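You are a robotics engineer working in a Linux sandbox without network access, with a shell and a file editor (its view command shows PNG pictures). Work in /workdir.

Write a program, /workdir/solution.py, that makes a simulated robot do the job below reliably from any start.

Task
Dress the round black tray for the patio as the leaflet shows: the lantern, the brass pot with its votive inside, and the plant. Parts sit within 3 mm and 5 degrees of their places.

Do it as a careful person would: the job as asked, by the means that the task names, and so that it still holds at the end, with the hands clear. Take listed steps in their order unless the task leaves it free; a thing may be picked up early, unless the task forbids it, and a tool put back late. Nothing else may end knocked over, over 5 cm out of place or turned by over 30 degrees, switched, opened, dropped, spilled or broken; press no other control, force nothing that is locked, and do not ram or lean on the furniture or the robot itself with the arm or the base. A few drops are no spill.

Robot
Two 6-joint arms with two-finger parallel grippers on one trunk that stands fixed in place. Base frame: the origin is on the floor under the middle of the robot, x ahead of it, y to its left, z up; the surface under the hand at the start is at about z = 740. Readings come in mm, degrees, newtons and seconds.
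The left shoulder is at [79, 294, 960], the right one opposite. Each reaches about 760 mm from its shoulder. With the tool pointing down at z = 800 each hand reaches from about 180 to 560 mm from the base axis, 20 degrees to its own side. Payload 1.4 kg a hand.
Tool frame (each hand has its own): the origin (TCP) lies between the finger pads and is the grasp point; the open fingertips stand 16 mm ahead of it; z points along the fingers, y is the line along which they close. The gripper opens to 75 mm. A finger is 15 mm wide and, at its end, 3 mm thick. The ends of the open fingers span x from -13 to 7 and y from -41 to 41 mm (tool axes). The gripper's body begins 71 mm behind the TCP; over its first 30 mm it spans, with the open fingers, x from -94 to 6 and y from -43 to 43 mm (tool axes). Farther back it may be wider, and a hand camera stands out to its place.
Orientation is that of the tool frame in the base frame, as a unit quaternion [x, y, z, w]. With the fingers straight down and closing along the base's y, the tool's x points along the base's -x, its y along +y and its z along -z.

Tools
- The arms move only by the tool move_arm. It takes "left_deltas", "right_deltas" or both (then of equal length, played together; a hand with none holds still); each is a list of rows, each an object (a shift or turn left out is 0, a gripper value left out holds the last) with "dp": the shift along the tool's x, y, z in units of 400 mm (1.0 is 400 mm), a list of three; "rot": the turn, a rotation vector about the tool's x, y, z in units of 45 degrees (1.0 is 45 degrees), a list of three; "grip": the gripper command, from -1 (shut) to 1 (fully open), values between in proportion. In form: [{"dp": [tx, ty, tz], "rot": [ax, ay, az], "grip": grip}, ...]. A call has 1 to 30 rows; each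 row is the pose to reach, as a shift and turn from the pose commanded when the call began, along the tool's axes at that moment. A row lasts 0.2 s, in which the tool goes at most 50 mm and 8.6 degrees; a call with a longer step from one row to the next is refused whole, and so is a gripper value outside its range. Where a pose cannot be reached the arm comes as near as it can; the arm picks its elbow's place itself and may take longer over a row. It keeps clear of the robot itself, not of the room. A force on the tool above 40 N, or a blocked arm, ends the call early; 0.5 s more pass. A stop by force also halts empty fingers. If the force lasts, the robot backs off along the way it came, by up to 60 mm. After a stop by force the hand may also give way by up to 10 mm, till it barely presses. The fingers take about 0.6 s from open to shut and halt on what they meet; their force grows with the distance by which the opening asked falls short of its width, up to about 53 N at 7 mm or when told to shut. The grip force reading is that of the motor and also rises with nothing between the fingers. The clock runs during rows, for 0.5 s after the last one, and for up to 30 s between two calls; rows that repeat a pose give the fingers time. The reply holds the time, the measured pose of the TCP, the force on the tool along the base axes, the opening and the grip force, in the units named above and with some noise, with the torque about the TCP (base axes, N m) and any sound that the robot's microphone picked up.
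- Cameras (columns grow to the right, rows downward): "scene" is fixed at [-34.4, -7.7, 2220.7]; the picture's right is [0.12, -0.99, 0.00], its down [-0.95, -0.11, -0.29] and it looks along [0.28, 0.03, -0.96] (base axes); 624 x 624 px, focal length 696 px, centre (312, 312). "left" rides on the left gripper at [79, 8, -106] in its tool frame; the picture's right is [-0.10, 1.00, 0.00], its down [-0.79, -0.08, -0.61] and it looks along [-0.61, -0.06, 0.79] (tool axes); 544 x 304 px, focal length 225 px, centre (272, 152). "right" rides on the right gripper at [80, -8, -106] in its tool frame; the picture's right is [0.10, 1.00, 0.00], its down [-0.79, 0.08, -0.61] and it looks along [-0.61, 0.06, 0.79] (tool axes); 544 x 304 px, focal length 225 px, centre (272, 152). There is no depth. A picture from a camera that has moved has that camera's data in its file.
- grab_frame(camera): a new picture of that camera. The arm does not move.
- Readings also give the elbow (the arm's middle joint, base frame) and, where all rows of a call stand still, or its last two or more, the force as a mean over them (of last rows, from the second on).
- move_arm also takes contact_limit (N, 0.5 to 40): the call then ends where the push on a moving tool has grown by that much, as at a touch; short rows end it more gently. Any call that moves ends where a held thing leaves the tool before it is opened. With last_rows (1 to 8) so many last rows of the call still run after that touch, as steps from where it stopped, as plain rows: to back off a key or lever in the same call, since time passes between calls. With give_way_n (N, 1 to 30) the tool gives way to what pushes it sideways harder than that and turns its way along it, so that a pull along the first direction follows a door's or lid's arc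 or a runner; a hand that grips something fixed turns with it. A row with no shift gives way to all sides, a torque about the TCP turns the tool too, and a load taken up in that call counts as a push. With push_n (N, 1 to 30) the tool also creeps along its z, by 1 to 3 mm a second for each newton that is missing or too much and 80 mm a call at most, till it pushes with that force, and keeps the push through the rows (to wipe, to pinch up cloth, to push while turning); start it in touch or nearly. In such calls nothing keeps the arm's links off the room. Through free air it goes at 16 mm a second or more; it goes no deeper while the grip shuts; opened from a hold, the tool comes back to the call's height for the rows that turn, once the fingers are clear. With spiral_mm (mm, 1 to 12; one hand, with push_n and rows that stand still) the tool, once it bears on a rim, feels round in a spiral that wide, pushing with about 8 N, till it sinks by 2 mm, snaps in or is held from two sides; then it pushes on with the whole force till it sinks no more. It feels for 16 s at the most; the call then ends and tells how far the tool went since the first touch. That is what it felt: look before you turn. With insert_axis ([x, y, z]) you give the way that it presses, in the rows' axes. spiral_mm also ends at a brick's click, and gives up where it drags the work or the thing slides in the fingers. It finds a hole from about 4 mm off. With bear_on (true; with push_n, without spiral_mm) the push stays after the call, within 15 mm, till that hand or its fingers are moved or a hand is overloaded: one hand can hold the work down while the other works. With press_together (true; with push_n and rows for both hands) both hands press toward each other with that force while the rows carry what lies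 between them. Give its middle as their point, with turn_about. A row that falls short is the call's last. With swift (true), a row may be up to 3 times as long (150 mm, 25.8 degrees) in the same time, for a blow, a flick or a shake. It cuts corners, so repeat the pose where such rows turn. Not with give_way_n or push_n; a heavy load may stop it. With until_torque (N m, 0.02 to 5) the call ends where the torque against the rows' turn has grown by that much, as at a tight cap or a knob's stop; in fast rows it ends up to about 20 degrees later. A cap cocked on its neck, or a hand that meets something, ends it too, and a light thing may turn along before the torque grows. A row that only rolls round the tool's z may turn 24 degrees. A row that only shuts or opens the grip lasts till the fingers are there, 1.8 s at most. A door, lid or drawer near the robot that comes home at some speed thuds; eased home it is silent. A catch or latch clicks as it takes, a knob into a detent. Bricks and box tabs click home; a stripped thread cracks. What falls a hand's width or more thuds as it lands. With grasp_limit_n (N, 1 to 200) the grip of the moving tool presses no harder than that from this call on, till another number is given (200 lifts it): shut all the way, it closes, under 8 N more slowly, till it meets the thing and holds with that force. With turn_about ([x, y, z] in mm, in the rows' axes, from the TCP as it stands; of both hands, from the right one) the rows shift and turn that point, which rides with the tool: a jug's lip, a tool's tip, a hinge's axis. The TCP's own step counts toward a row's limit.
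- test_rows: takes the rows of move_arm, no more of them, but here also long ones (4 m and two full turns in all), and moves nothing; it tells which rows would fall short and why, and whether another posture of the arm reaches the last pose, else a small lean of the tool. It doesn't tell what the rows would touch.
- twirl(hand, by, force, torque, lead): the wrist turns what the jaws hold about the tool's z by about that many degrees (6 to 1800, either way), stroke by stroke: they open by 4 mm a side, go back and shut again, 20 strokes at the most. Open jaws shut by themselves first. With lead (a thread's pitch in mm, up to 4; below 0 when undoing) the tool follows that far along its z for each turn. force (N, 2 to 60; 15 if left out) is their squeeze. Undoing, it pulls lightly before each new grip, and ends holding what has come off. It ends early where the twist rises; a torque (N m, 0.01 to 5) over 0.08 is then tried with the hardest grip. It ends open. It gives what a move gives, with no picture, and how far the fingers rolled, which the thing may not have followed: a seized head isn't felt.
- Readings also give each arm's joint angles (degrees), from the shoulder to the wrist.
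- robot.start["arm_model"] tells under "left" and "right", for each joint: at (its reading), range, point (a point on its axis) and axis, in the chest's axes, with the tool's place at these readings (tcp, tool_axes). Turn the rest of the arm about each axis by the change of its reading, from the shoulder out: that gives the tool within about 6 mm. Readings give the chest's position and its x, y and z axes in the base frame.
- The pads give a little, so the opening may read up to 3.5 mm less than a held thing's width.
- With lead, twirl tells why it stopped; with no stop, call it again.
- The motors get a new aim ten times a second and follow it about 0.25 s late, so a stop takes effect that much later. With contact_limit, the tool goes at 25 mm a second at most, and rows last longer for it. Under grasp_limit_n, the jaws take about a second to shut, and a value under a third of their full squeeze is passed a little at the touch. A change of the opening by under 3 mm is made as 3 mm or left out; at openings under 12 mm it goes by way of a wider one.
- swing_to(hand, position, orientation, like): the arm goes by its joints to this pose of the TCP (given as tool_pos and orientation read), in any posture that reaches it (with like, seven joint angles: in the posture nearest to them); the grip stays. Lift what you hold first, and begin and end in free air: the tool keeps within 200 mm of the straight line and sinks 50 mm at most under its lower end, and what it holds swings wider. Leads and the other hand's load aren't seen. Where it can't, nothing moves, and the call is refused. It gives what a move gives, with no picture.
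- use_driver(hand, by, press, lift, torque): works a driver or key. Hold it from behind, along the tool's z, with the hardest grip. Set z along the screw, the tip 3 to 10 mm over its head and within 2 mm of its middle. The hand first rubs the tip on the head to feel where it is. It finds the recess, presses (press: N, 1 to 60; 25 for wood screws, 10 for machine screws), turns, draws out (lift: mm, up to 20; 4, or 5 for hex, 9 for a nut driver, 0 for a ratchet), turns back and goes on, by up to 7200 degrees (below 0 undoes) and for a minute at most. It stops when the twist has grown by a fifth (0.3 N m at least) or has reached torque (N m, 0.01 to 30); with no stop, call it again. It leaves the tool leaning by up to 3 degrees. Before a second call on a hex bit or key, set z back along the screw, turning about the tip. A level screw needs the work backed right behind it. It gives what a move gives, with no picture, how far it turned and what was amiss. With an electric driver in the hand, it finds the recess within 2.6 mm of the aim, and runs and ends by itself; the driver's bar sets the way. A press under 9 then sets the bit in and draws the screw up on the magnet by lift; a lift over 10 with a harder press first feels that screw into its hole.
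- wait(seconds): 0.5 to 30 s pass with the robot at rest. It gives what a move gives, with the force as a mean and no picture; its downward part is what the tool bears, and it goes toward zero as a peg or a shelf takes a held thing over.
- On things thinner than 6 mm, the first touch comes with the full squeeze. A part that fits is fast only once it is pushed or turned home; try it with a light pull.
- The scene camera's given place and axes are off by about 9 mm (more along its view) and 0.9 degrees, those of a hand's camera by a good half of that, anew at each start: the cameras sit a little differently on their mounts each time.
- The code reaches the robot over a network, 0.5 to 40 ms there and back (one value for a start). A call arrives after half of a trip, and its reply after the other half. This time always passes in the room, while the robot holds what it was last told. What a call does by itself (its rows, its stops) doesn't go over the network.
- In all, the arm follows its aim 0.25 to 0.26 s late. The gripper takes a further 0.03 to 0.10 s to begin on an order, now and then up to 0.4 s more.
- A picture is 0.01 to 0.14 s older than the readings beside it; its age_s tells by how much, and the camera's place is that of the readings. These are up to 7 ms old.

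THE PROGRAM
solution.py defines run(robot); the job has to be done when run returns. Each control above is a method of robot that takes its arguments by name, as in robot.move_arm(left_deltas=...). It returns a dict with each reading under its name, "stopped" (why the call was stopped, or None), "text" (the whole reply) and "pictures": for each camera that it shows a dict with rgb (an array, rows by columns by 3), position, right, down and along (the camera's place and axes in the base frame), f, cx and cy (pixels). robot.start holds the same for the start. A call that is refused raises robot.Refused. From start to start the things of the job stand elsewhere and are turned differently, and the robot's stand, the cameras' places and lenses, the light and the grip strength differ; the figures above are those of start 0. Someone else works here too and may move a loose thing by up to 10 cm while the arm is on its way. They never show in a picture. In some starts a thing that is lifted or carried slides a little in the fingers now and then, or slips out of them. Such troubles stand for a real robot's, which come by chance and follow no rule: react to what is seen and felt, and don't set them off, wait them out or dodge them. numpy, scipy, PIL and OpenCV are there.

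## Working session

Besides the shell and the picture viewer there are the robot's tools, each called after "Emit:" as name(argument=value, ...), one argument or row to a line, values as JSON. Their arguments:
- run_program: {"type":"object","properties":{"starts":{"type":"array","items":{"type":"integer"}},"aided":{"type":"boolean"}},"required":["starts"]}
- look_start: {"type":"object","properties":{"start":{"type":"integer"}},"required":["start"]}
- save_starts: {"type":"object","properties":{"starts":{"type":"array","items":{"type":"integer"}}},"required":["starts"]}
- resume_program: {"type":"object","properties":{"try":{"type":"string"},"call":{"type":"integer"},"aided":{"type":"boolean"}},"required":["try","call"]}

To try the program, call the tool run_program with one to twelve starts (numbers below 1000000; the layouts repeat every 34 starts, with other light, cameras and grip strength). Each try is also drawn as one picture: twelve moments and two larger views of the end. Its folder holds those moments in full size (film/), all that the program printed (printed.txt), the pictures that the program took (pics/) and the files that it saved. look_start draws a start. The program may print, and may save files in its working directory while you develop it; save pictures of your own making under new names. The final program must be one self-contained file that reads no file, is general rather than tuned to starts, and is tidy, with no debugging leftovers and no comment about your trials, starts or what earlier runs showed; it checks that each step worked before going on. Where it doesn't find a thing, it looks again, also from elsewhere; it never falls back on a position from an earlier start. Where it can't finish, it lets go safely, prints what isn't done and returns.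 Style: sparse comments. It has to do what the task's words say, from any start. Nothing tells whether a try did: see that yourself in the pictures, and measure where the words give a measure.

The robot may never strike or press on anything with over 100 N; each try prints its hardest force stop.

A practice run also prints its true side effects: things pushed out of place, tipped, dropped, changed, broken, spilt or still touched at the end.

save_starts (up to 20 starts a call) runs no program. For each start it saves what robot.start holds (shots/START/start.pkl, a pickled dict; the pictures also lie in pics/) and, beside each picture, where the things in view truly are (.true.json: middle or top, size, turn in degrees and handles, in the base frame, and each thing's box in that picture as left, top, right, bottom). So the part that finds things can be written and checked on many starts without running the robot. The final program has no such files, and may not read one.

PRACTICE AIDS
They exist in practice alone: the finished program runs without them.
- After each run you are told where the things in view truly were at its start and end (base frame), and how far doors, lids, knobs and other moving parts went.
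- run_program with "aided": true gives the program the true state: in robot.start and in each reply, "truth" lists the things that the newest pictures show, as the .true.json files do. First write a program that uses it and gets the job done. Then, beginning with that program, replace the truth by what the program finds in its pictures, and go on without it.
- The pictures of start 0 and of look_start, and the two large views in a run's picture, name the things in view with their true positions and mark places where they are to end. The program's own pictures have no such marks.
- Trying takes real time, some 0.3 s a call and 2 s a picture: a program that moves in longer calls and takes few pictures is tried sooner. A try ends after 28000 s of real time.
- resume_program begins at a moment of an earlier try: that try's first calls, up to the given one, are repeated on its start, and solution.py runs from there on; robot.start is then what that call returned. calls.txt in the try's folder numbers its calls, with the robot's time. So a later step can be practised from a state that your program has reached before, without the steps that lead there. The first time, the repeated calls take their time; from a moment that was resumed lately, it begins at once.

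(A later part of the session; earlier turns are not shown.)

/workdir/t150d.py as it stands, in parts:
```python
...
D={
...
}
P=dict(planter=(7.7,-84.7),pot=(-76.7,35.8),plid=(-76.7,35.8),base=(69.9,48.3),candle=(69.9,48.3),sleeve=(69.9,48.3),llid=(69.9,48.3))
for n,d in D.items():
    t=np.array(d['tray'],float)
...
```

Emit:
run_program(
  starts=[642,643,644,645,646,647,648,649,650,651],
)

```text
start 642: the program ran to its end; ended at 1245 s after 683 calls; force stops 0; side effects: none; picture: runs/054_start642/film.png
truly, at the start (base frame, mm): round tray middle [345.0, 45.0, 750.0], turned -90.0 degrees; lantern base middle [212.0, 311.0, 754.0], turned -84.0 degrees; battery candle middle [497.0, 429.0, 785.0], turned -118.0 degrees; lattice sleeve middle [403.0, 307.0, 815.0], turned -155.0 degrees; lantern lid middle [286.0, 472.0, 761.0], turned -52.0 degrees; brass pot middle [227.0, -211.0, 771.0], turned -90.0 degrees; scented votive middle [554.0, 293.0, 762.0], turned -135.0 degrees; pot lid middle [222.0, -348.0, 762.0], turned -78.0 degrees; round planter middle [371.0, -214.0, 789.0], turned 104.0 degrees; boxwood sprig middle [344.0, -355.0, 802.0], turned -32.0 degrees; boxwood sprig middle [453.0, -321.0, 815.0], turned -90.0 degrees; boxwood sprig middle [386.0, -467.0, 762.0], turned -55.0 degrees; boxwood sprig middle [641.0, -370.0, 762.0], turned -53.0 degrees; sprig block middle [410.0, -360.0, 760.0], turned -90.0 degrees; tray leaflet middle [680.0, -6.0, 873.0], turned -85.0 degrees
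truly, at the end (base frame, mm): round tray middle [345.0, 45.0, 750.0], turned -90.0 degrees; lantern base middle [416.0, 93.0, 759.0], turned -94.0 degrees; battery candle middle [415.0, 94.0, 797.0], turned -168.0 degrees; lattice sleeve middle [414.0, 94.0, 827.0], turned 178.0 degrees; lantern lid middle [414.0, 94.0, 916.0], turned -122.0 degrees; brass pot middle [267.0, 81.0, 776.0], turned -65.0 degrees; pot lid middle [267.0, 80.0, 822.0], turned 172.0 degrees; round planter middle [352.0, -40.0, 794.0], turned 90.0 degrees; boxwood sprig middle [378.0, -15.0, 858.0], turned 54.0 degrees; boxwood sprig middle [329.0, -64.0, 858.0], turned -50.0 degrees; boxwood sprig middle [329.0, -15.0, 858.0], turned 136.0 degrees; boxwood sprig middle [378.0, -63.0, 858.0], turned 144.0 degrees; face panel middle [280.0, -620.0, 756.0], turned -90.0 degrees; panel rest middle [280.0, -620.0, 746.0], turned -90.0 degrees; day plate middle [385.0, 670.0, 758.0], turned -90.0 degrees; letterbox hatch middle [420.0, -620.0, 753.0], turned -90.0 degrees
The tray is dressed.

start 643: the program ran to its end; ended at 1208 s after 642 calls; force stops 0; side effects: none; picture: runs/054_start643/film.png
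truly, at the start (base frame, mm): round tray middle [395.0, 145.0, 750.0], turned -90.0 degrees; lantern base middle [292.0, 409.0, 754.0], turned -97.0 degrees; battery candle middle [462.0, 368.0, 785.0], turned -27.0 degrees; lattice sleeve middle [519.0, 515.0, 815.0], turned -180.0 degrees; lantern lid middle [314.0, 568.0, 761.0], turned 97.0 degrees; brass pot middle [303.0, -122.0, 771.0], turned -87.0 degrees; scented votive middle [548.0, 399.0, 762.0], turned 31.0 degrees; pot lid middle [304.0, -293.0, 762.0], turned 92.0 degrees; round planter middle [453.0, -120.0, 789.0], turned -83.0 degrees; boxwood sprig middle [598.0, -325.0, 763.0], turned -4.0 degrees; boxwood sprig middle [636.0, -223.0, 763.0], turned -135.0 degrees; boxwood sprig middle [686.0, -138.0, 762.0], turned -162.0 degrees; boxwood sprig middle [552.0, -445.0, 763.0], turned 10.0 degrees; face panel middle [330.0, -520.0, 756.0], turned -90.0 degrees; panel rest middle [330.0, -520.0, 746.0], turned -90.0 degrees; letterbox hatch middle [470.0, -520.0, 753.0], turned -90.0 degrees
truly, at the end (base frame, mm): round tray middle [395.0, 145.0, 750.0], turned -90.0 degrees; lantern base middle [464.0, 194.0, 759.0], turned -137.0 degrees; lattice sleeve middle [465.0, 194.0, 827.0], turned 143.0 degrees; lantern lid middle [464.0, 195.0, 916.0], turned 37.0 degrees; brass pot middle [317.0, 180.0, 776.0], turned -46.0 degrees; pot lid middle [317.0, 179.0, 822.0], turned 122.0 degrees; round planter middle [405.0, 61.0, 794.0], turned -89.0 degrees; boxwood sprig middle [429.0, 86.0, 858.0], turned 127.0 degrees; boxwood sprig middle [432.0, 37.0, 858.0], turned -122.0 degrees; boxwood sprig middle [380.0, 85.0, 858.0], turned 127.0 degrees; boxwood sprig middle [381.0, 37.0, 858.0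], turned -50.0 degrees; face panel middle [330.0, -520.0, 756.0], turned -90.0 degrees; panel rest middle [330.0, -520.0, 746.0], turned -90.0 degrees; letterbox hatch middle [470.0, -520.0, 753.0], turned -90.0 degrees; time plate middle [370.0, 795.0, 758.0], turned -90.0 degrees
The tray is dressed.

start 644: the program ran to its end; ended at 1255 s after 712 calls; force stops 0; side effects: none; picture: runs/054_start644/film.png
truly, at the start (base frame, mm): round tray middle [437.0, -22.0, 750.0], turned 92.0 degrees; lantern base middle [316.0, 235.0, 754.0], turned -81.0 degrees; battery candle middle [448.0, 211.0, 785.0], turned 4.0 degrees; lattice sleeve middle [618.0, 359.0, 815.0], turned -17.0 degrees; lantern lid middle [324.0, 409.0, 761.0], turned -78.0 degrees; brass pot middle [293.0, -275.0, 771.0], turned -94.0 degrees; scented votive middle [572.0, 194.0, 762.0], turned 100.0 degrees; pot lid middle [286.0, -408.0, 762.0], turned -92.0 degrees; round planter middle [452.0, -271.0, 789.0], turned -88.0 degrees; boxwood sprig middle [559.0, -469.0, 763.0], turned -143.0 degrees; boxwood sprig middle [700.0, -347.0, 762.0], turned -56.0 degrees; boxwood sprig middle [421.0, -489.0, 802.0], turned 156.0 degrees; boxwood sprig middle [280.0, -508.0, 762.0], turned 139.0 degrees; face panel middle [330.0, -670.0, 756.0], turned -90.0 degrees; panel rest middle [330.0, -670.0, 746.0], turned -90.0 degrees; sprig block middle [439.0, -443.0, 760.0], turned -91.0 degrees
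truly, at the end (base frame, mm): round tray middle [437.0, -23.0, 750.0], turned 92.0 degrees; lantern base middle [506.0, 26.0, 759.0], turned -100.0 degrees; lattice sleeve middle [507.0, 27.0, 827.0], turned -61.0 degrees; lantern lid middle [507.0, 26.0, 916.0], turned -138.0 degrees; brass pot middle [360.0, 12.0, 776.0], turned -66.0 degrees; pot lid middle [359.0, 12.0, 822.0], turned -2.0 degrees; round planter middle [445.0, -107.0, 794.0], turned -89.0 degrees; boxwood sprig middle [422.0, -83.0, 858.0], turned 92.0 degrees; boxwood sprig middle [422.0, -131.0, 858.0], turned -69.0 degrees; boxwood sprig middle [469.0, -81.0, 858.0], turned 74.0 degrees; boxwood sprig middle [470.0, -131.0, 858.0], turned -172.0 degrees; face panel middle [330.0, -670.0, 756.0], turned -90.0 degrees; time plate middle [370.0, 645.0, 758.0], turned -90.0 degrees; panel rest middle [330.0, -670.0, 746.0], turned -90.0 degrees; day plate middle [435.0, 620.0, 758.0], turned -90.0 degrees; sprig block middle [439.0, -443.0, 760.0], turned -91.0 degrees
The tray is dressed.

start 645: the program ran to its end; ended at 1282 s after 718 calls; force stops 0; side effects: none; picture: runs/054_start645/film.png
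truly, at the start (base frame, mm): round tray middle [443.0, 87.0, 750.0], turned -91.0 degrees; lantern base middle [293.0, 338.0, 754.0], turned -83.0 degrees; battery candle middle [598.0, 407.0, 785.0], turned -110.0 degrees; lattice sleeve middle [472.0, 511.0, 815.0], turned 79.0 degrees; lantern lid middle [278.0, 498.0, 761.0], turned -91.0 degrees; brass pot middle [283.0, -163.0, 771.0], turned -81.0 degrees; scented votive middle [424.0, 316.0, 762.0], turned 87.0 degrees; pot lid middle [267.0, -301.0, 762.0], turned -83.0 degrees; round planter middle [450.0, -166.0, 789.0], turned -90.0 degrees; boxwood sprig middle [676.0, -183.0, 762.0], turned 162.0 degrees; boxwood sprig middle [443.0, -418.0, 762.0], turned 121.0 degrees; boxwood sprig middle [420.0, -263.0, 803.0], turned 93.0 degrees; boxwood sprig middle [626.0, -138.0, 762.0], turned -44.0 degrees; face panel middle [330.0, -570.0, 756.0], turned -90.0 degrees; panel rest middle [330.0, -570.0, 746.0], turned -90.0 degrees; sprig block middle [460.0, -310.0, 760.0], turned -90.0 degrees
truly, at the end (base frame, mm): round tray middle [443.0, 87.0, 750.0], turned -91.0 degrees; lantern base middle [513.0, 135.0, 759.0], turned -120.0 degrees; lattice sleeve middle [512.0, 135.0, 827.0], turned 34.0 degrees; lantern lid middle [511.0, 136.0, 916.0], turned -161.0 degrees; brass pot middle [366.0, 122.0, 776.0], turned -42.0 degrees; pot lid middle [365.0, 122.0, 822.0], turned 17.0 degrees; round planter middle [451.0, 2.0, 794.0], turned -90.0 degrees; boxwood sprig middle [476.0, 26.0, 858.0], turned -110.0 degrees; boxwood sprig middle [428.0, -22.0, 858.0], turned 155.0 degrees; boxwood sprig middle [475.0, -23.0, 858.0], turned 92.0 degrees; boxwood sprig middle [427.0, 26.0, 858.0], turned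 147.0 degrees; face panel middle [330.0, -570.0, 756.0], turned -90.0 degrees; panel rest middle [330.0, -570.0, 746.0], turned -90.0 degrees; time plate middle [370.0, 745.0, 758.0], turned -90.0 degrees; day plate middle [435.0, 720.0, 758.0], turned -90.0 degrees; letterbox hatch middle [470.0, -570.0, 753.0], turned -90.0 degrees
The tray is dressed.

start 646: the program ran to its end; ended at 1298 s after 714 calls; force stops 0; side effects: none; picture: runs/054_start646/film.png
truly, at the start (base frame, mm): round tray middle [345.0, 45.0, 750.0], turned -90.0 degrees; lantern base middle [237.0, 296.0, 754.0], turned -89.0 degrees; battery candle middle [556.0, 369.0, 785.0], turned -37.0 degrees; lattice sleeve middle [396.0, 442.0, 815.0], turned -142.0 degrees; lantern lid middle [202.0, 462.0, 761.0], turned -90.0 degrees; brass pot middle [224.0, -193.0, 771.0], turned 2.0 degrees; scented votive middle [368.0, 277.0, 762.0], turned 28.0 degrees; pot lid middle [239.0, -432.0, 762.0], turned -163.0 degrees; round planter middle [368.0, -211.0, 789.0], turned -21.0 degrees; boxwood sprig middle [594.0, -375.0, 763.0], turned 6.0 degrees; boxwood sprig middle [574.0, -221.0, 762.0], turned 127.0 degrees; boxwood sprig middle [203.0, -292.0, 762.0], turned 39.0 degrees; boxwood sprig middle [528.0, -315.0, 763.0], turned -135.0 degrees; sprig block middle [410.0, -360.0, 760.0], turned -90.0 degrees; tray leaflet middle [675.0, 59.0, 873.0], turned -91.0 degrees
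truly, at the end (base frame, mm): round tray middle [345.0, 45.0, 750.0], turned -90.0 degrees; lantern base middle [414.0, 94.0, 759.0], turned -69.0 degrees; lattice sleeve middle [414.0, 95.0, 827.0], turned 165.0 degrees; lantern lid middle [414.0, 94.0, 916.0], turned 170.0 degrees; brass pot middle [268.0, 80.0, 776.0], turned 34.0 degrees; pot lid middle [267.0, 81.0, 822.0], turned -43.0 degrees; round planter middle [353.0, -40.0, 794.0], turned 0.0 degrees; boxwood sprig middle [378.0, -63.0, 858.0], turned 107.0 degrees; boxwood sprig middle [329.0, -63.0, 858.0], turned 144.0 degrees; boxwood sprig middle [378.0, -14.0, 858.0], turned 143.0 degrees; boxwood sprig middle [329.0, -15.0, 858.0], turned 127.0 degrees; face panel middle [280.0, -620.0, 756.0], turned -90.0 degrees; panel rest middle [280.0, -620.0, 746.0], turned -90.0 degrees; sprig block middle [410.0, -360.0, 760.0], turned -90.0 degrees; letterbox hatch middle [420.0, -620.0, 753.0], turned -90.0 degrees
The tray is dressed.

start 647: the program ran to its end; ended at 1296 s after 714 calls; force stops 0; side effects: none; picture: runs/054_start647/film.png
truly, at the start (base frame, mm): round tray middle [443.0, 54.0, 750.0], turned -91.0 degrees; lantern base middle [298.0, 307.0, 754.0], turned -91.0 degrees; battery candle middle [500.0, 277.0, 785.0], turned 44.0 degrees; lattice sleeve middle [545.0, 404.0, 815.0], turned -59.0 degrees; lantern lid middle [286.0, 465.0, 761.0], turned -88.0 degrees; brass pot middle [299.0, -192.0, 771.0], turned 88.0 degrees; scented votive middle [427.0, 396.0, 762.0], turned -7.0 degrees; pot lid middle [300.0, -413.0, 762.0], turned 165.0 degrees; round planter middle [691.0, -277.0, 789.0], turned 142.0 degrees; boxwood sprig middle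 [446.0, -246.0, 762.0], turned 108.0 degrees; boxwood sprig middle [536.0, -154.0, 762.0], turned -86.0 degrees; boxwood sprig middle [430.0, -465.0, 762.0], turned 116.0 degrees; boxwood sprig middle [656.0, -466.0, 762.0], turned -140.0 degrees; face panel middle [330.0, -620.0, 756.0], turned -90.0 degrees; panel rest middle [330.0, -620.0, 746.0], turned -90.0 degrees; sprig block middle [460.0, -360.0, 760.0], turned -90.0 degrees
truly, at the end (base frame, mm): round tray middle [443.0, 54.0, 750.0], turned -91.0 degrees; lantern base middle [513.0, 101.0, 759.0], turned -121.0 degrees; battery candle middle [512.0, 101.0, 797.0], turned 24.0 degrees; lattice sleeve middle [513.0, 101.0, 827.0], turned -89.0 degrees; lantern lid middle [512.0, 102.0, 916.0], turned -157.0 degrees; brass pot middle [365.0, 89.0, 776.0], turned 120.0 degrees; pot lid middle [365.0, 89.0, 822.0], turned -125.0 degrees; round planter middle [450.0, -31.0, 794.0], turned -180.0 degrees; boxwood sprig middle [475.0, -6.0, 858.0], turned 115.0 degrees; boxwood sprig middle [474.0, -55.0, 858.0], turned 178.0 degrees; boxwood sprig middle [427.0, -56.0, 858.0], turned -145.0 degrees; boxwood sprig middle [426.0, -6.0, 858.0], turned 126.0 degrees; face panel middle [330.0, -620.0, 756.0], turned -90.0 degrees; panel rest middle [330.0, -620.0, 746.0], turned -90.0 degrees; time plate middle [370.0, 695.0, 758.0], turned -90.0 degrees; day plate middle [435.0, 670.0, 758.0], turned -90.0 degrees
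The tray is dressed.

start 648: the program ran to its end; ended at 1352 s after 730 calls; force stops 0; side effects: none; picture: runs/054_start648/film.png
truly, at the start (base frame, mm): round tray middle [338.0, -26.0, 750.0], turned 0.0 degrees; lantern base middle [239.0, 254.0, 754.0], turned -97.0 degrees; battery candle middle [402.0, 330.0, 785.0], turned -40.0 degrees; lattice sleeve middle [569.0, 349.0, 815.0], turned -143.0 degrees; lantern lid middle [283.0, 460.0, 761.0], turned -152.0 degrees; brass pot middle [244.0, -311.0, 771.0], turned 26.0 degrees; scented votive middle [375.0, 193.0, 762.0], turned 18.0 degrees; pot lid middle [209.0, -465.0, 762.0], turned -172.0 degrees; round planter middle [405.0, -260.0, 789.0], turned -90.0 degrees; boxwood sprig middle [568.0, -281.0, 762.0], turned 34.0 degrees; boxwood sprig middle [532.0, -402.0, 762.0], turned -136.0 degrees; boxwood sprig middle [335.0, -510.0, 763.0], turned 1.0 degrees; boxwood sprig middle [529.0, -506.0, 762.0], turned -91.0 degrees; sprig block middle [410.0, -410.0, 760.0], turned -90.0 degrees; face panel middle [280.0, -670.0, 756.0], turned -90.0 degrees; panel rest middle [280.0, -670.0, 746.0], turned -90.0 degrees
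truly, at the end (base frame, mm): round tray middle [338.0, -26.0, 750.0], turned 0.0 degrees; lantern base middle [407.0, 23.0, 759.0], turned -87.0 degrees; lattice sleeve middle [406.0, 23.0, 827.0], turned 169.0 degrees; lantern lid middle [406.0, 23.0, 916.0], turned 128.0 degrees; brass pot middle [262.0, 9.0, 776.0], turned 70.0 degrees; pot lid middle [261.0, 10.0, 822.0], turned -42.0 degrees; round planter middle [346.0, -111.0, 794.0], turned -90.0 degrees; boxwood sprig middle [371.0, -135.0, 858.0], turned 177.0 degrees; boxwood sprig middle [320.0, -135.0, 858.0], turned 116.0 degrees; boxwood sprig middle [372.0, -86.0, 858.0], turned 143.0 degrees; boxwood sprig middle [323.0, -85.0, 858.0], turned 106.0 degrees; face panel middle [280.0, -670.0, 756.0], turned -90.0 degrees; panel rest middle [280.0, -670.0, 746.0], turned -90.0 degrees; time plate middle [320.0, 645.0, 758.0], turned -90.0 degrees; day plate middle [385.0, 620.0, 758.0], turned -90.0 degrees; sprig block middle [410.0, -410.0, 760.0], turned -90.0 degrees
The tray is dressed.

start 649: the program ran to its end; ended at 1405 s after 769 calls; force stops 0; side effects: none; picture: runs/054_start649/film.png
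truly, at the start (base frame, mm): round tray middle [431.0, 102.0, 750.0], turned -91.0 degrees; lantern base middle [422.0, 347.0, 754.0], turned -91.0 degrees; battery candle middle [538.0, 385.0, 785.0], turned -35.0 degrees; lattice sleeve middle [488.0, 507.0, 815.0], turned -89.0 degrees; lantern lid middle [315.0, 521.0, 761.0], turned -94.0 degrees; brass pot middle [326.0, -154.0, 771.0], turned -113.0 degrees; scented votive middle [649.0, 435.0, 762.0], turned 28.0 degrees; pot lid middle [312.0, -298.0, 762.0], turned -82.0 degrees; round planter middle [493.0, -150.0, 789.0], turned 109.0 degrees; boxwood sprig middle [773.0, -304.0, 763.0], turned 23.0 degrees; boxwood sprig middle [671.0, -106.0, 765.0], turned 164.0 degrees; boxwood sprig middle [468.0, -412.0, 762.0], turned -97.0 degrees; boxwood sprig middle [327.0, -405.0, 762.0], turned -15.0 degrees; face panel middle [380.0, -570.0, 756.0], turned -90.0 degrees; panel rest middle [380.0, -570.0, 746.0], turned -90.0 degrees; letterbox hatch middle [520.0, -570.0, 753.0], turned -90.0 degrees
truly, at the end (base frame, mm): round tray middle [431.0, 102.0, 750.0], turned -91.0 degrees; lantern base middle [500.0, 151.0, 759.0], turned -121.0 degrees; battery candle middle [501.0, 151.0, 797.0], turned -65.0 degrees; lattice sleeve middle [500.0, 150.0, 827.0], turned -128.0 degrees; lantern lid middle [500.0, 152.0, 916.0], turned -154.0 degrees; brass pot middle [355.0, 139.0, 776.0], turned -80.0 degrees; pot lid middle [355.0, 137.0, 822.0], turned -42.0 degrees; round planter middle [441.0, 17.0, 794.0], turned 90.0 degrees; boxwood sprig middle [417.0, 42.0, 858.0], turned -54.0 degrees; boxwood sprig middle [418.0, -6.0, 858.0], turned 141.0 degrees; boxwood sprig middle [466.0, -7.0,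 858.0], turned 143.0 degrees; boxwood sprig middle [466.0, 42.0, 858.0], turned 93.0 degrees; face panel middle [380.0, -570.0, 756.0], turned -90.0 degrees; panel rest middle [380.0, -570.0, 746.0], turned -90.0 degrees
The tray is dressed.

start 650: the program ran to its end; ended at 1390 s after 779 calls; force stops 0; side effects: none; picture: runs/054_start650/film.png
truly, at the start (base frame, mm): round tray middle [474.0, -41.0, 750.0], turned -95.0 degrees; lantern base middle [351.0, 216.0, 754.0], turned 90.0 degrees; battery candle middle [460.0, 206.0, 785.0], turned 110.0 degrees; lattice sleeve middle [662.0, 261.0, 815.0], turned -117.0 degrees; lantern lid middle [365.0, 397.0, 761.0], turned -104.0 degrees; brass pot middle [301.0, -309.0, 771.0], turned -88.0 degrees; scented votive middle [491.0, 280.0, 762.0], turned 133.0 degrees; pot lid middle [332.0, -474.0, 762.0], turned 18.0 degrees; round planter middle [490.0, -305.0, 789.0], turned -87.0 degrees; boxwood sprig middle [515.0, -485.0, 803.0], turned -47.0 degrees; boxwood sprig middle [632.0, -304.0, 762.0], turned -153.0 degrees; boxwood sprig middle [690.0, -458.0, 763.0], turned 174.0 degrees; boxwood sprig middle [628.0, -519.0, 763.0], turned -17.0 degrees; sprig block middle [507.0, -465.0, 760.0], turned -86.0 degrees; face panel middle [380.0, -720.0, 756.0], turned -90.0 degrees; panel rest middle [380.0, -720.0, 746.0], turned -90.0 degrees
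truly, at the end (base frame, mm): round tray middle [474.0, -41.0, 750.0], turned -95.0 degrees; lantern base middle [543.0, 8.0, 759.0], turned 80.0 degrees; lattice sleeve middle [542.0, 7.0, 827.0], turned -142.0 degrees; lantern lid middle [544.0, 7.0, 916.0], turned -143.0 degrees; brass pot middle [397.0, -4.0, 776.0], turned -45.0 degrees; pot lid middle [396.0, -5.0, 822.0], turned 99.0 degrees; round planter middle [481.0, -127.0, 794.0], turned -90.0 degrees; boxwood sprig middle [506.0, -151.0, 858.0], turned 59.0 degrees; boxwood sprig middle [506.0, -101.0, 858.0], turned 127.0 degrees; boxwood sprig middle [458.0, -150.0, 858.0], turned -152.0 degrees; boxwood sprig middle [457.0, -102.0, 858.0], turned 0.0 degrees; time plate middle [420.0, 595.0, 758.0], turned -90.0 degrees; face panel middle [380.0, -720.0, 756.0], turned -90.0 degrees; panel rest middle [380.0, -720.0, 746.0], turned -90.0 degrees; day plate middle [485.0, 570.0, 758.0], turned -90.0 degrees
The tray is dressed.

start 651: the program ran to its end; ended at 1314 s after 719 calls; force stops 0; side effects: none; picture: runs/054_start651/film.png
truly, at the start (base frame, mm): round tray middle [433.0, 90.0, 750.0], turned -90.0 degrees; lantern base middle [356.0, 339.0, 754.0], turned -94.0 degrees; battery candle middle [496.0, 315.0, 785.0], turned -86.0 degrees; lattice sleeve middle [577.0, 528.0, 815.0], turned 129.0 degrees; lantern lid middle [351.0, 501.0, 761.0], turned -75.0 degrees; brass pot middle [367.0, -156.0, 771.0], turned 106.0 degrees; scented votive middle [565.0, 300.0, 762.0], turned 104.0 degrees; pot lid middle [349.0, -294.0, 762.0], turned -90.0 degrees; round planter middle [505.0, -160.0, 789.0], turned -90.0 degrees; boxwood sprig middle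 [743.0, -167.0, 762.0], turned 40.0 degrees; boxwood sprig middle [664.0, -319.0, 762.0], turned -68.0 degrees; boxwood sprig middle [361.0, -408.0, 762.0], turned 43.0 degrees; boxwood sprig middle [612.0, -155.0, 762.0], turned 4.0 degrees; face panel middle [380.0, -570.0, 756.0], turned -90.0 degrees; panel rest middle [380.0, -570.0, 746.0], turned -90.0 degrees; sprig block middle [510.0, -310.0, 760.0], turned -90.0 degrees
truly, at the end (base frame, mm): round tray middle [433.0, 90.0, 750.0], turned -90.0 degrees; lantern base middle [502.0, 139.0, 759.0], turned -144.0 degrees; lattice sleeve middle [502.0, 139.0, 827.0], turned 93.0 degrees; lantern lid middle [502.0, 140.0, 916.0], turned -123.0 degrees; brass pot middle [355.0, 126.0, 776.0], turned 141.0 degrees; pot lid middle [354.0, 124.0, 822.0], turned -40.0 degrees; round planter middle [442.0, 5.0, 794.0], turned -89.0 degrees; boxwood sprig middle [420.0, -20.0, 858.0], turned 67.0 degrees; boxwood sprig middle [418.0, 29.0, 858.0], turned 94.0 degrees; boxwood sprig middle [468.0, -19.0, 858.0], turned 146.0 degrees; boxwood sprig middle [467.0, 30.0, 858.0], turned 117.0 degrees; face panel middle [380.0, -570.0, 756.0], turned -90.0 degrees; panel rest middle [380.0, -570.0, 746.0], turned -90.0 degrees
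The tray is dressed.
```

```bash
cd /workdir && cmp solution.py tmp/solution_054.py && python - <<'EOF'
s=open('t150c.py').read()
a,b=s.index('D={'),s.index('P=dict')
new='''D={
642:dict(tray=(345,45),base=(416,93),candle=(415,94),sleeve=(414,94),llid=(414,94),pot=(267,81),plid=(267,80),planter=(352,-40,90),s=[(378,-15),(329,-64),(329,-15),(378,-63)]),
643:dict(tray=(395,145),base=(464,194),sleeve=(465,194),llid=(464,195),pot=(317,180),plid=(317,179),planter=(405,61,-89),s=[(429,86),(432,37),(380,85),(381,37)]),
644:dict(tray=(437,-23),base=(506,26),sleeve=(507,27),llid=(507,26),pot=(360,12),plid=(359,12),planter=(445,-107,-89),s=[(422,-83),(422,-131),(469,-81),(470,-131)]),
645:dict(tray=(443,87),base=(513,135),sleeve=(512,135),llid=(511,136),pot=(366,122),plid=(365,122),planter=(451,2,-90),s=[(476,26),(428,-22),(475,-23),(427,26)]),
646:dict(tray=(345,45),base=(414,94),sleeve=(414,95),llid=(414,94),pot=(268,80),plid=(267,81),planter=(353,-40,0),s=[(378,-63),(329,-63),(378,-14),(329,-15)]),
647:dict(tray=(443,54),base=(513,101),candle=(512,101),sleeve=(513,101),llid=(512,102),pot=(365,89),plid=(365,89),planter=(450,-31,-180),s=[(475,-6),(474,-55),(427,-56),(426,-6)]),
648:dict(tray=(338,-26),base=(407,23),sleeve=(406,23),llid=(406,23),pot=(262,9),plid=(261,10),planter=(346,-111,-90),s=[(371,-135),(320,-135),(372,-86),(323,-85)]),
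649:dict(tray=(431,102),base=(500,151),candle=(501,151),sleeve=(500,150),llid=(500,152),pot=(355,139),plid=(355,137),planter=(441,17,90),s=[(417,42),(418,-6),(466,-7),(466,42)]),
650:dict(tray=(474,-41),base=(543,8),sleeve=(542,7),llid=(544,7),pot=(397,-4),plid=(396,-5),planter=(481,-127,-90),s=[(506,-151),(506,-101),(458,-150),(457,-102)]),
651:dict(tray=(433,90),base=(502,139),sleeve=(502,139),llid=(502,140),pot=(355,126),plid=(354,124),planter=(442,5,-89),s=[(420,-20),(418,29),(468,-19),(467,30)]),
}
'''
open('t150d.py','w').write(s[:a]+new+s[b:])
EOF
python t150d.py; OMP_NUM_THREADS=1 python t157.py 054 642:345,45 643:395,145 644:437,-23 645:443,87 646:345,45 647:443,54 648:338,-26 649:431,102 650:474,-41 651:433,90
```

```text
642 planter 0.8 pot 1.3 plid 1.5 base 1.1 candle 0.7 sleeve 1.1 llid 1.1 | sprigs vs planter [1.6 1.6 1.6 2.1] vs tray [0.8 0.8 0.8 1.4]
643 planter 2.4 pot 1.5 plid 2.2 base 1.1 sleeve 0.7 llid 1.9 | sprigs vs planter [0.1 2.1 0.1 0.9] vs tray [2.2 4.9 1.8 3. ]
644 planter 0.8 pot 0.9 plid 1.5 base 1.1 sleeve 1.7 llid 0.7 | sprigs vs planter [1.9 1.4 1.1 0.1] vs tray [1.8 2.2 2.2 1.4]
645 planter 0.4 pot 0.9 plid 1.5 base 0.3 sleeve 0.9 llid 2.0 | sprigs vs planter [0.7 1.6 0.7 0.7] vs tray [1.1 1.8 0.8 1.1]
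646 planter 0.4 pot 0.9 plid 1.3 base 1.1 sleeve 1.9 llid 1.1 | sprigs vs planter [1.6 1.6 1.6 0.7] vs tray [1.4 1.4 1.4 0.8]
647 planter 0.8 pot 1.5 plid 1.5 base 1.3 candle 1.6 sleeve 1.3 llid 0.9 | sprigs vs planter [0.7 0.7 1.6 0.7] vs tray [0.3 1.2 1.1 0.3]
648 planter 0.4 pot 1.1 plid 0.4 base 1.1 sleeve 2.0 llid 2.0 | sprigs vs planter [0.7 1.6 1.6 2.1] vs tray [0.8 1.2 1.8 2.2]
649 planter 2.3 pot 1.4 plid 1.1 base 1.1 candle 0.7 sleeve 0.9 llid 1.9 | sprigs vs planter [0.7 2.1 0.7 0.7] vs tray [2.8 4.  2.8 2.8]
650 planter 1.5 pot 1.2 plid 1.3 base 1.1 sleeve 1.9 llid 0.3 | sprigs vs planter [0.7 1.6 2.1 0.7] vs tray [0.8 0.3 0.8 0.8]
651 planter 1.3 pot 1.3 plid 2.9 base 1.1 sleeve 1.1 llid 1.9 | sprigs vs planter [2.1 0.9 1.1 0.9] vs tray [3.9 2.  2.8 1.8]
```

View /workdir/tmp/sheet.png

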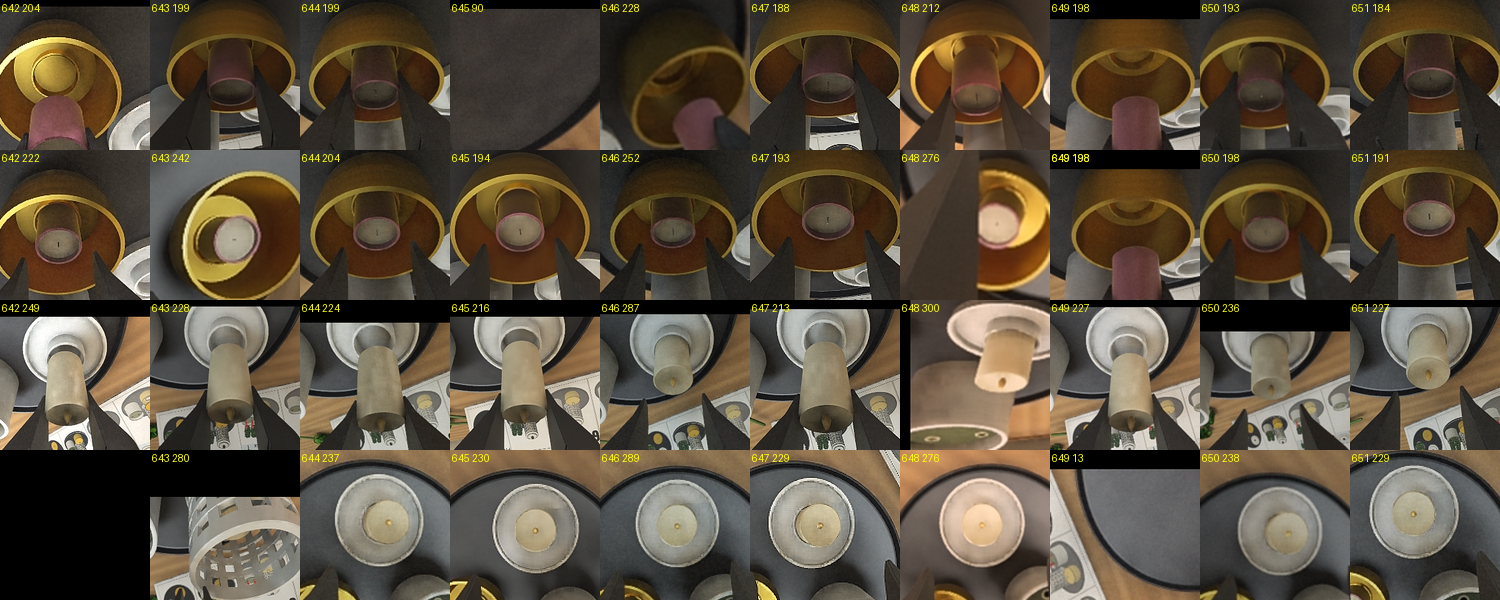

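```bash
cd /workdir && cmp solution.py tmp/solution_054.py && echo same; wc solution.py; python t158.py 054_start649 431,102 v 198 330 && cp tmp/sheet.png tmp/sheet649.png; python t158.py 054_start643 395,145 c 228 330 + && cp tmp/sheet.png tmp/sheet643.png; cat t158.py
```

```text
same
  2454  16103 126985 solution.py
# crops about the pot (v) or lantern (c) in a range of pictures:  run_start trayx,trayy v|c from to
import sys,glob,json,numpy as np
from PIL import Image,ImageDraw
t=np.array(sys.argv[2].split(','),float);k=sys.argv[3];a,b=map(int,sys.argv[4:6]);S=150;out=[]
p,R=([*(t+(-76.7,35.8)),790],45) if k=='v' else ([*(t+(69.9,48.3)),825],60)
for f in sorted(glob.glob(f'runs/{sys.argv[1]}/pics/*.json'),key=lambda f:int(f.split('/')[-1].split('_')[0])):
    n=int(f.split('/')[-1].split('_')[0])
    if 'scene' in f or not a<=n<=b: continue
    j=json.load(open(f));d=np.array(p)-j['position'];z=d@j['along'];u=np.array([j['cx']+j['f']*(d@j['right'])/z,j['cy']+j['f']*(d@j['down'])/z])
    if not(60<z<480 and 15<u[0]<529 and 15<u[1]<289): continue
    r=j['f']*R*1.4/z;c=Image.open(f[:-4]+'png').convert('RGB').crop((*(u-r).astype(int),*(u+r).astype(int))).resize((S,S),Image.LANCZOS)
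    ImageDraw.Draw(c).text((2,2),f'{k} {n}',fill=(255,255,0));out.append(c)
out=[out[i] for i in np.unique(np.linspace(0,len(out)-1,10).round().astype(int))]
sheet=Image.new('RGB',(S*10,S))
for i,c in enumerate(out): sheet.paste(c,(i*S,0))
if '+' in sys.argv:
    old=Image.open('tmp/sheet.png');new=Image.new('RGB',(S*10,old.height+S));new.paste(old);new.paste(sheet,(0,old.height));sheet=new
sheet.save('tmp/sheet.png')
```

View /workdir/tmp/sheet643.png

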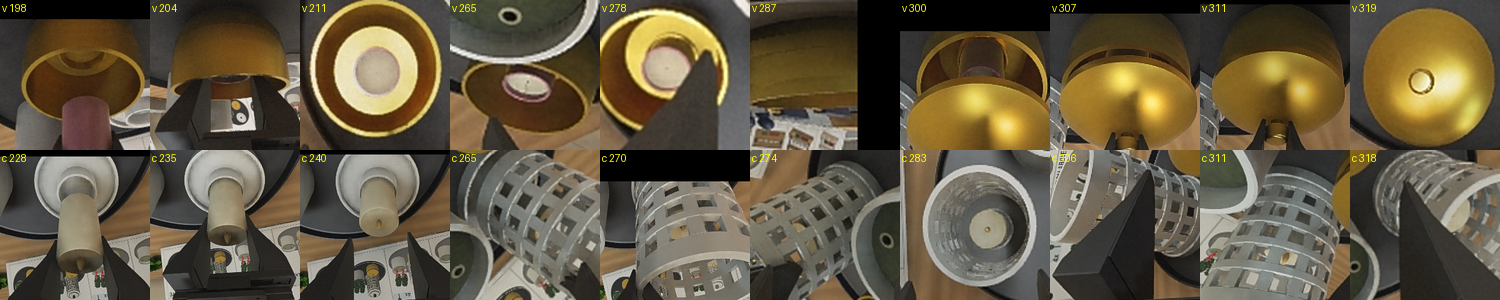

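```bash
cd /workdir; cat t150d.py; python t150d.py
```

```text
import numpy as np
D={
642:dict(tray=(345,45),base=(416,93),candle=(415,94),sleeve=(414,94),llid=(414,94),pot=(267,81),plid=(267,80),planter=(352,-40,90),s=[(378,-15),(329,-64),(329,-15),(378,-63)]),
643:dict(tray=(395,145),base=(464,194),sleeve=(465,194),llid=(464,195),pot=(317,180),plid=(317,179),planter=(405,61,-89),s=[(429,86),(432,37),(380,85),(381,37)]),
644:dict(tray=(437,-23),base=(506,26),sleeve=(507,27),llid=(507,26),pot=(360,12),plid=(359,12),planter=(445,-107,-89),s=[(422,-83),(422,-131),(469,-81),(470,-131)]),
645:dict(tray=(443,87),base=(513,135),sleeve=(512,135),llid=(511,136),pot=(366,122),plid=(365,122),planter=(451,2,-90),s=[(476,26),(428,-22),(475,-23),(427,26)]),
646:dict(tray=(345,45),base=(414,94),sleeve=(414,95),llid=(414,94),pot=(268,80),plid=(267,81),planter=(353,-40,0),s=[(378,-63),(329,-63),(378,-14),(329,-15)]),
647:dict(tray=(443,54),base=(513,101),candle=(512,101),sleeve=(513,101),llid=(512,102),pot=(365,89),plid=(365,89),planter=(450,-31,-180),s=[(475,-6),(474,-55),(427,-56),(426,-6)]),
648:dict(tray=(338,-26),base=(407,23),sleeve=(406,23),llid=(406,23),pot=(262,9),plid=(261,10),planter=(346,-111,-90),s=[(371,-135),(320,-135),(372,-86),(323,-85)]),
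649:dict(tray=(431,102),base=(500,151),candle=(501,151),sleeve=(500,150),llid=(500,152),pot=(355,139),plid=(355,137),planter=(441,17,90),s=[(417,42),(418,-6),(466,-7),(466,42)]),
650:dict(tray=(474,-41),base=(543,8),sleeve=(542,7),llid=(544,7),pot=(397,-4),plid=(396,-5),planter=(481,-127,-90),s=[(506,-151),(506,-101),(458,-150),(457,-102)]),
651:dict(tray=(433,90),base=(502,139),sleeve=(502,139),llid=(502,140),pot=(355,126),plid=(354,124),planter=(442,5,-89),s=[(420,-20),(418,29),(468,-19),(467,30)]),
}
P=dict(planter=(7.7,-84.7),pot=(-76.7,35.8),plid=(-76.7,35.8),base=(69.9,48.3),candle=(69.9,48.3),sleeve=(69.9,48.3),llid=(69.9,48.3))
for n,d in D.items():
    t=np.array(d['tray'],float)
    out=[f"{k} {np.linalg.norm(np.array(d[k][:2])-t-P[k]):.1f}" for k in P if k in d]
    c=np.array(d['planter'][:2],float); a=np.radians((d['planter'][2]+45)%90-45)
    R=np.array([[np.cos(a),-np.sin(a)],[np.sin(a),np.cos(a)]])
    H=np.array([(x,y) for x in(-24.5,24.5) for y in(-24.5,24.5)])
    own=[np.linalg.norm(c+H@R.T-s,axis=1).min() for s in d['s']]
    ab=[np.linalg.norm(t+P['planter']+H-s,axis=1).min() for s in d['s']]
    print(n,*out,'| sprigs vs planter',np.round(own,1),'vs tray',np.round(ab,1))
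642 planter 0.8 pot 1.3 plid 1.5 base 1.1 candle 0.7 sleeve 1.1 llid 1.1 | sprigs vs planter [1.6 1.6 1.6 2.1] vs tray [0.8 0.8 0.8 1.4]
643 planter 2.4 pot 1.5 plid 2.2 base 1.1 sleeve 0.7 llid 1.9 | sprigs vs planter [0.1 2.1 0.1 0.9] vs tray [2.2 4.9 1.8 3. ]
644 planter 0.8 pot 0.9 plid 1.5 base 1.1 sleeve 1.7 llid 0.7 | sprigs vs planter [1.9 1.4 1.1 0.1] vs tray [1.8 2.2 2.2 1.4]
645 planter 0.4 pot 0.9 plid 1.5 base 0.3 sleeve 0.9 llid 2.0 | sprigs vs planter [0.7 1.6 0.7 0.7] vs tray [1.1 1.8 0.8 1.1]
646 planter 0.4 pot 0.9 plid 1.3 base 1.1 sleeve 1.9 llid 1.1 | sprigs vs planter [1.6 1.6 1.6 0.7] vs tray [1.4 1.4 1.4 0.8]
647 planter 0.8 pot 1.5 plid 1.5 base 1.3 candle 1.6 sleeve 1.3 llid 0.9 | sprigs vs planter [0.7 0.7 1.6 0.7] vs tray [0.3 1.2 1.1 0.3]
648 planter 0.4 pot 1.1 plid 0.4 base 1.1 sleeve 2.0 llid 2.0 | sprigs vs planter [0.7 1.6 1.6 2.1] vs tray [0.8 1.2 1.8 2.2]
649 planter 2.3 pot 1.4 plid 1.1 base 1.1 candle 0.7 sleeve 0.9 llid 1.9 | sprigs vs planter [0.7 2.1 0.7 0.7] vs tray [2.8 4.  2.8 2.8]
650 planter 1.5 pot 1.2 plid 1.3 base 1.1 sleeve 1.9 llid 0.3 | sprigs vs planter [0.7 1.6 2.1 0.7] vs tray [0.8 0.3 0.8 0.8]
651 planter 1.3 pot 1.3 plid 2.9 base 1.1 sleeve 1.1 llid 1.9 | sprigs vs planter [2.1 0.9 1.1 0.9] vs tray [3.9 2.  2.8 1.8]
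```

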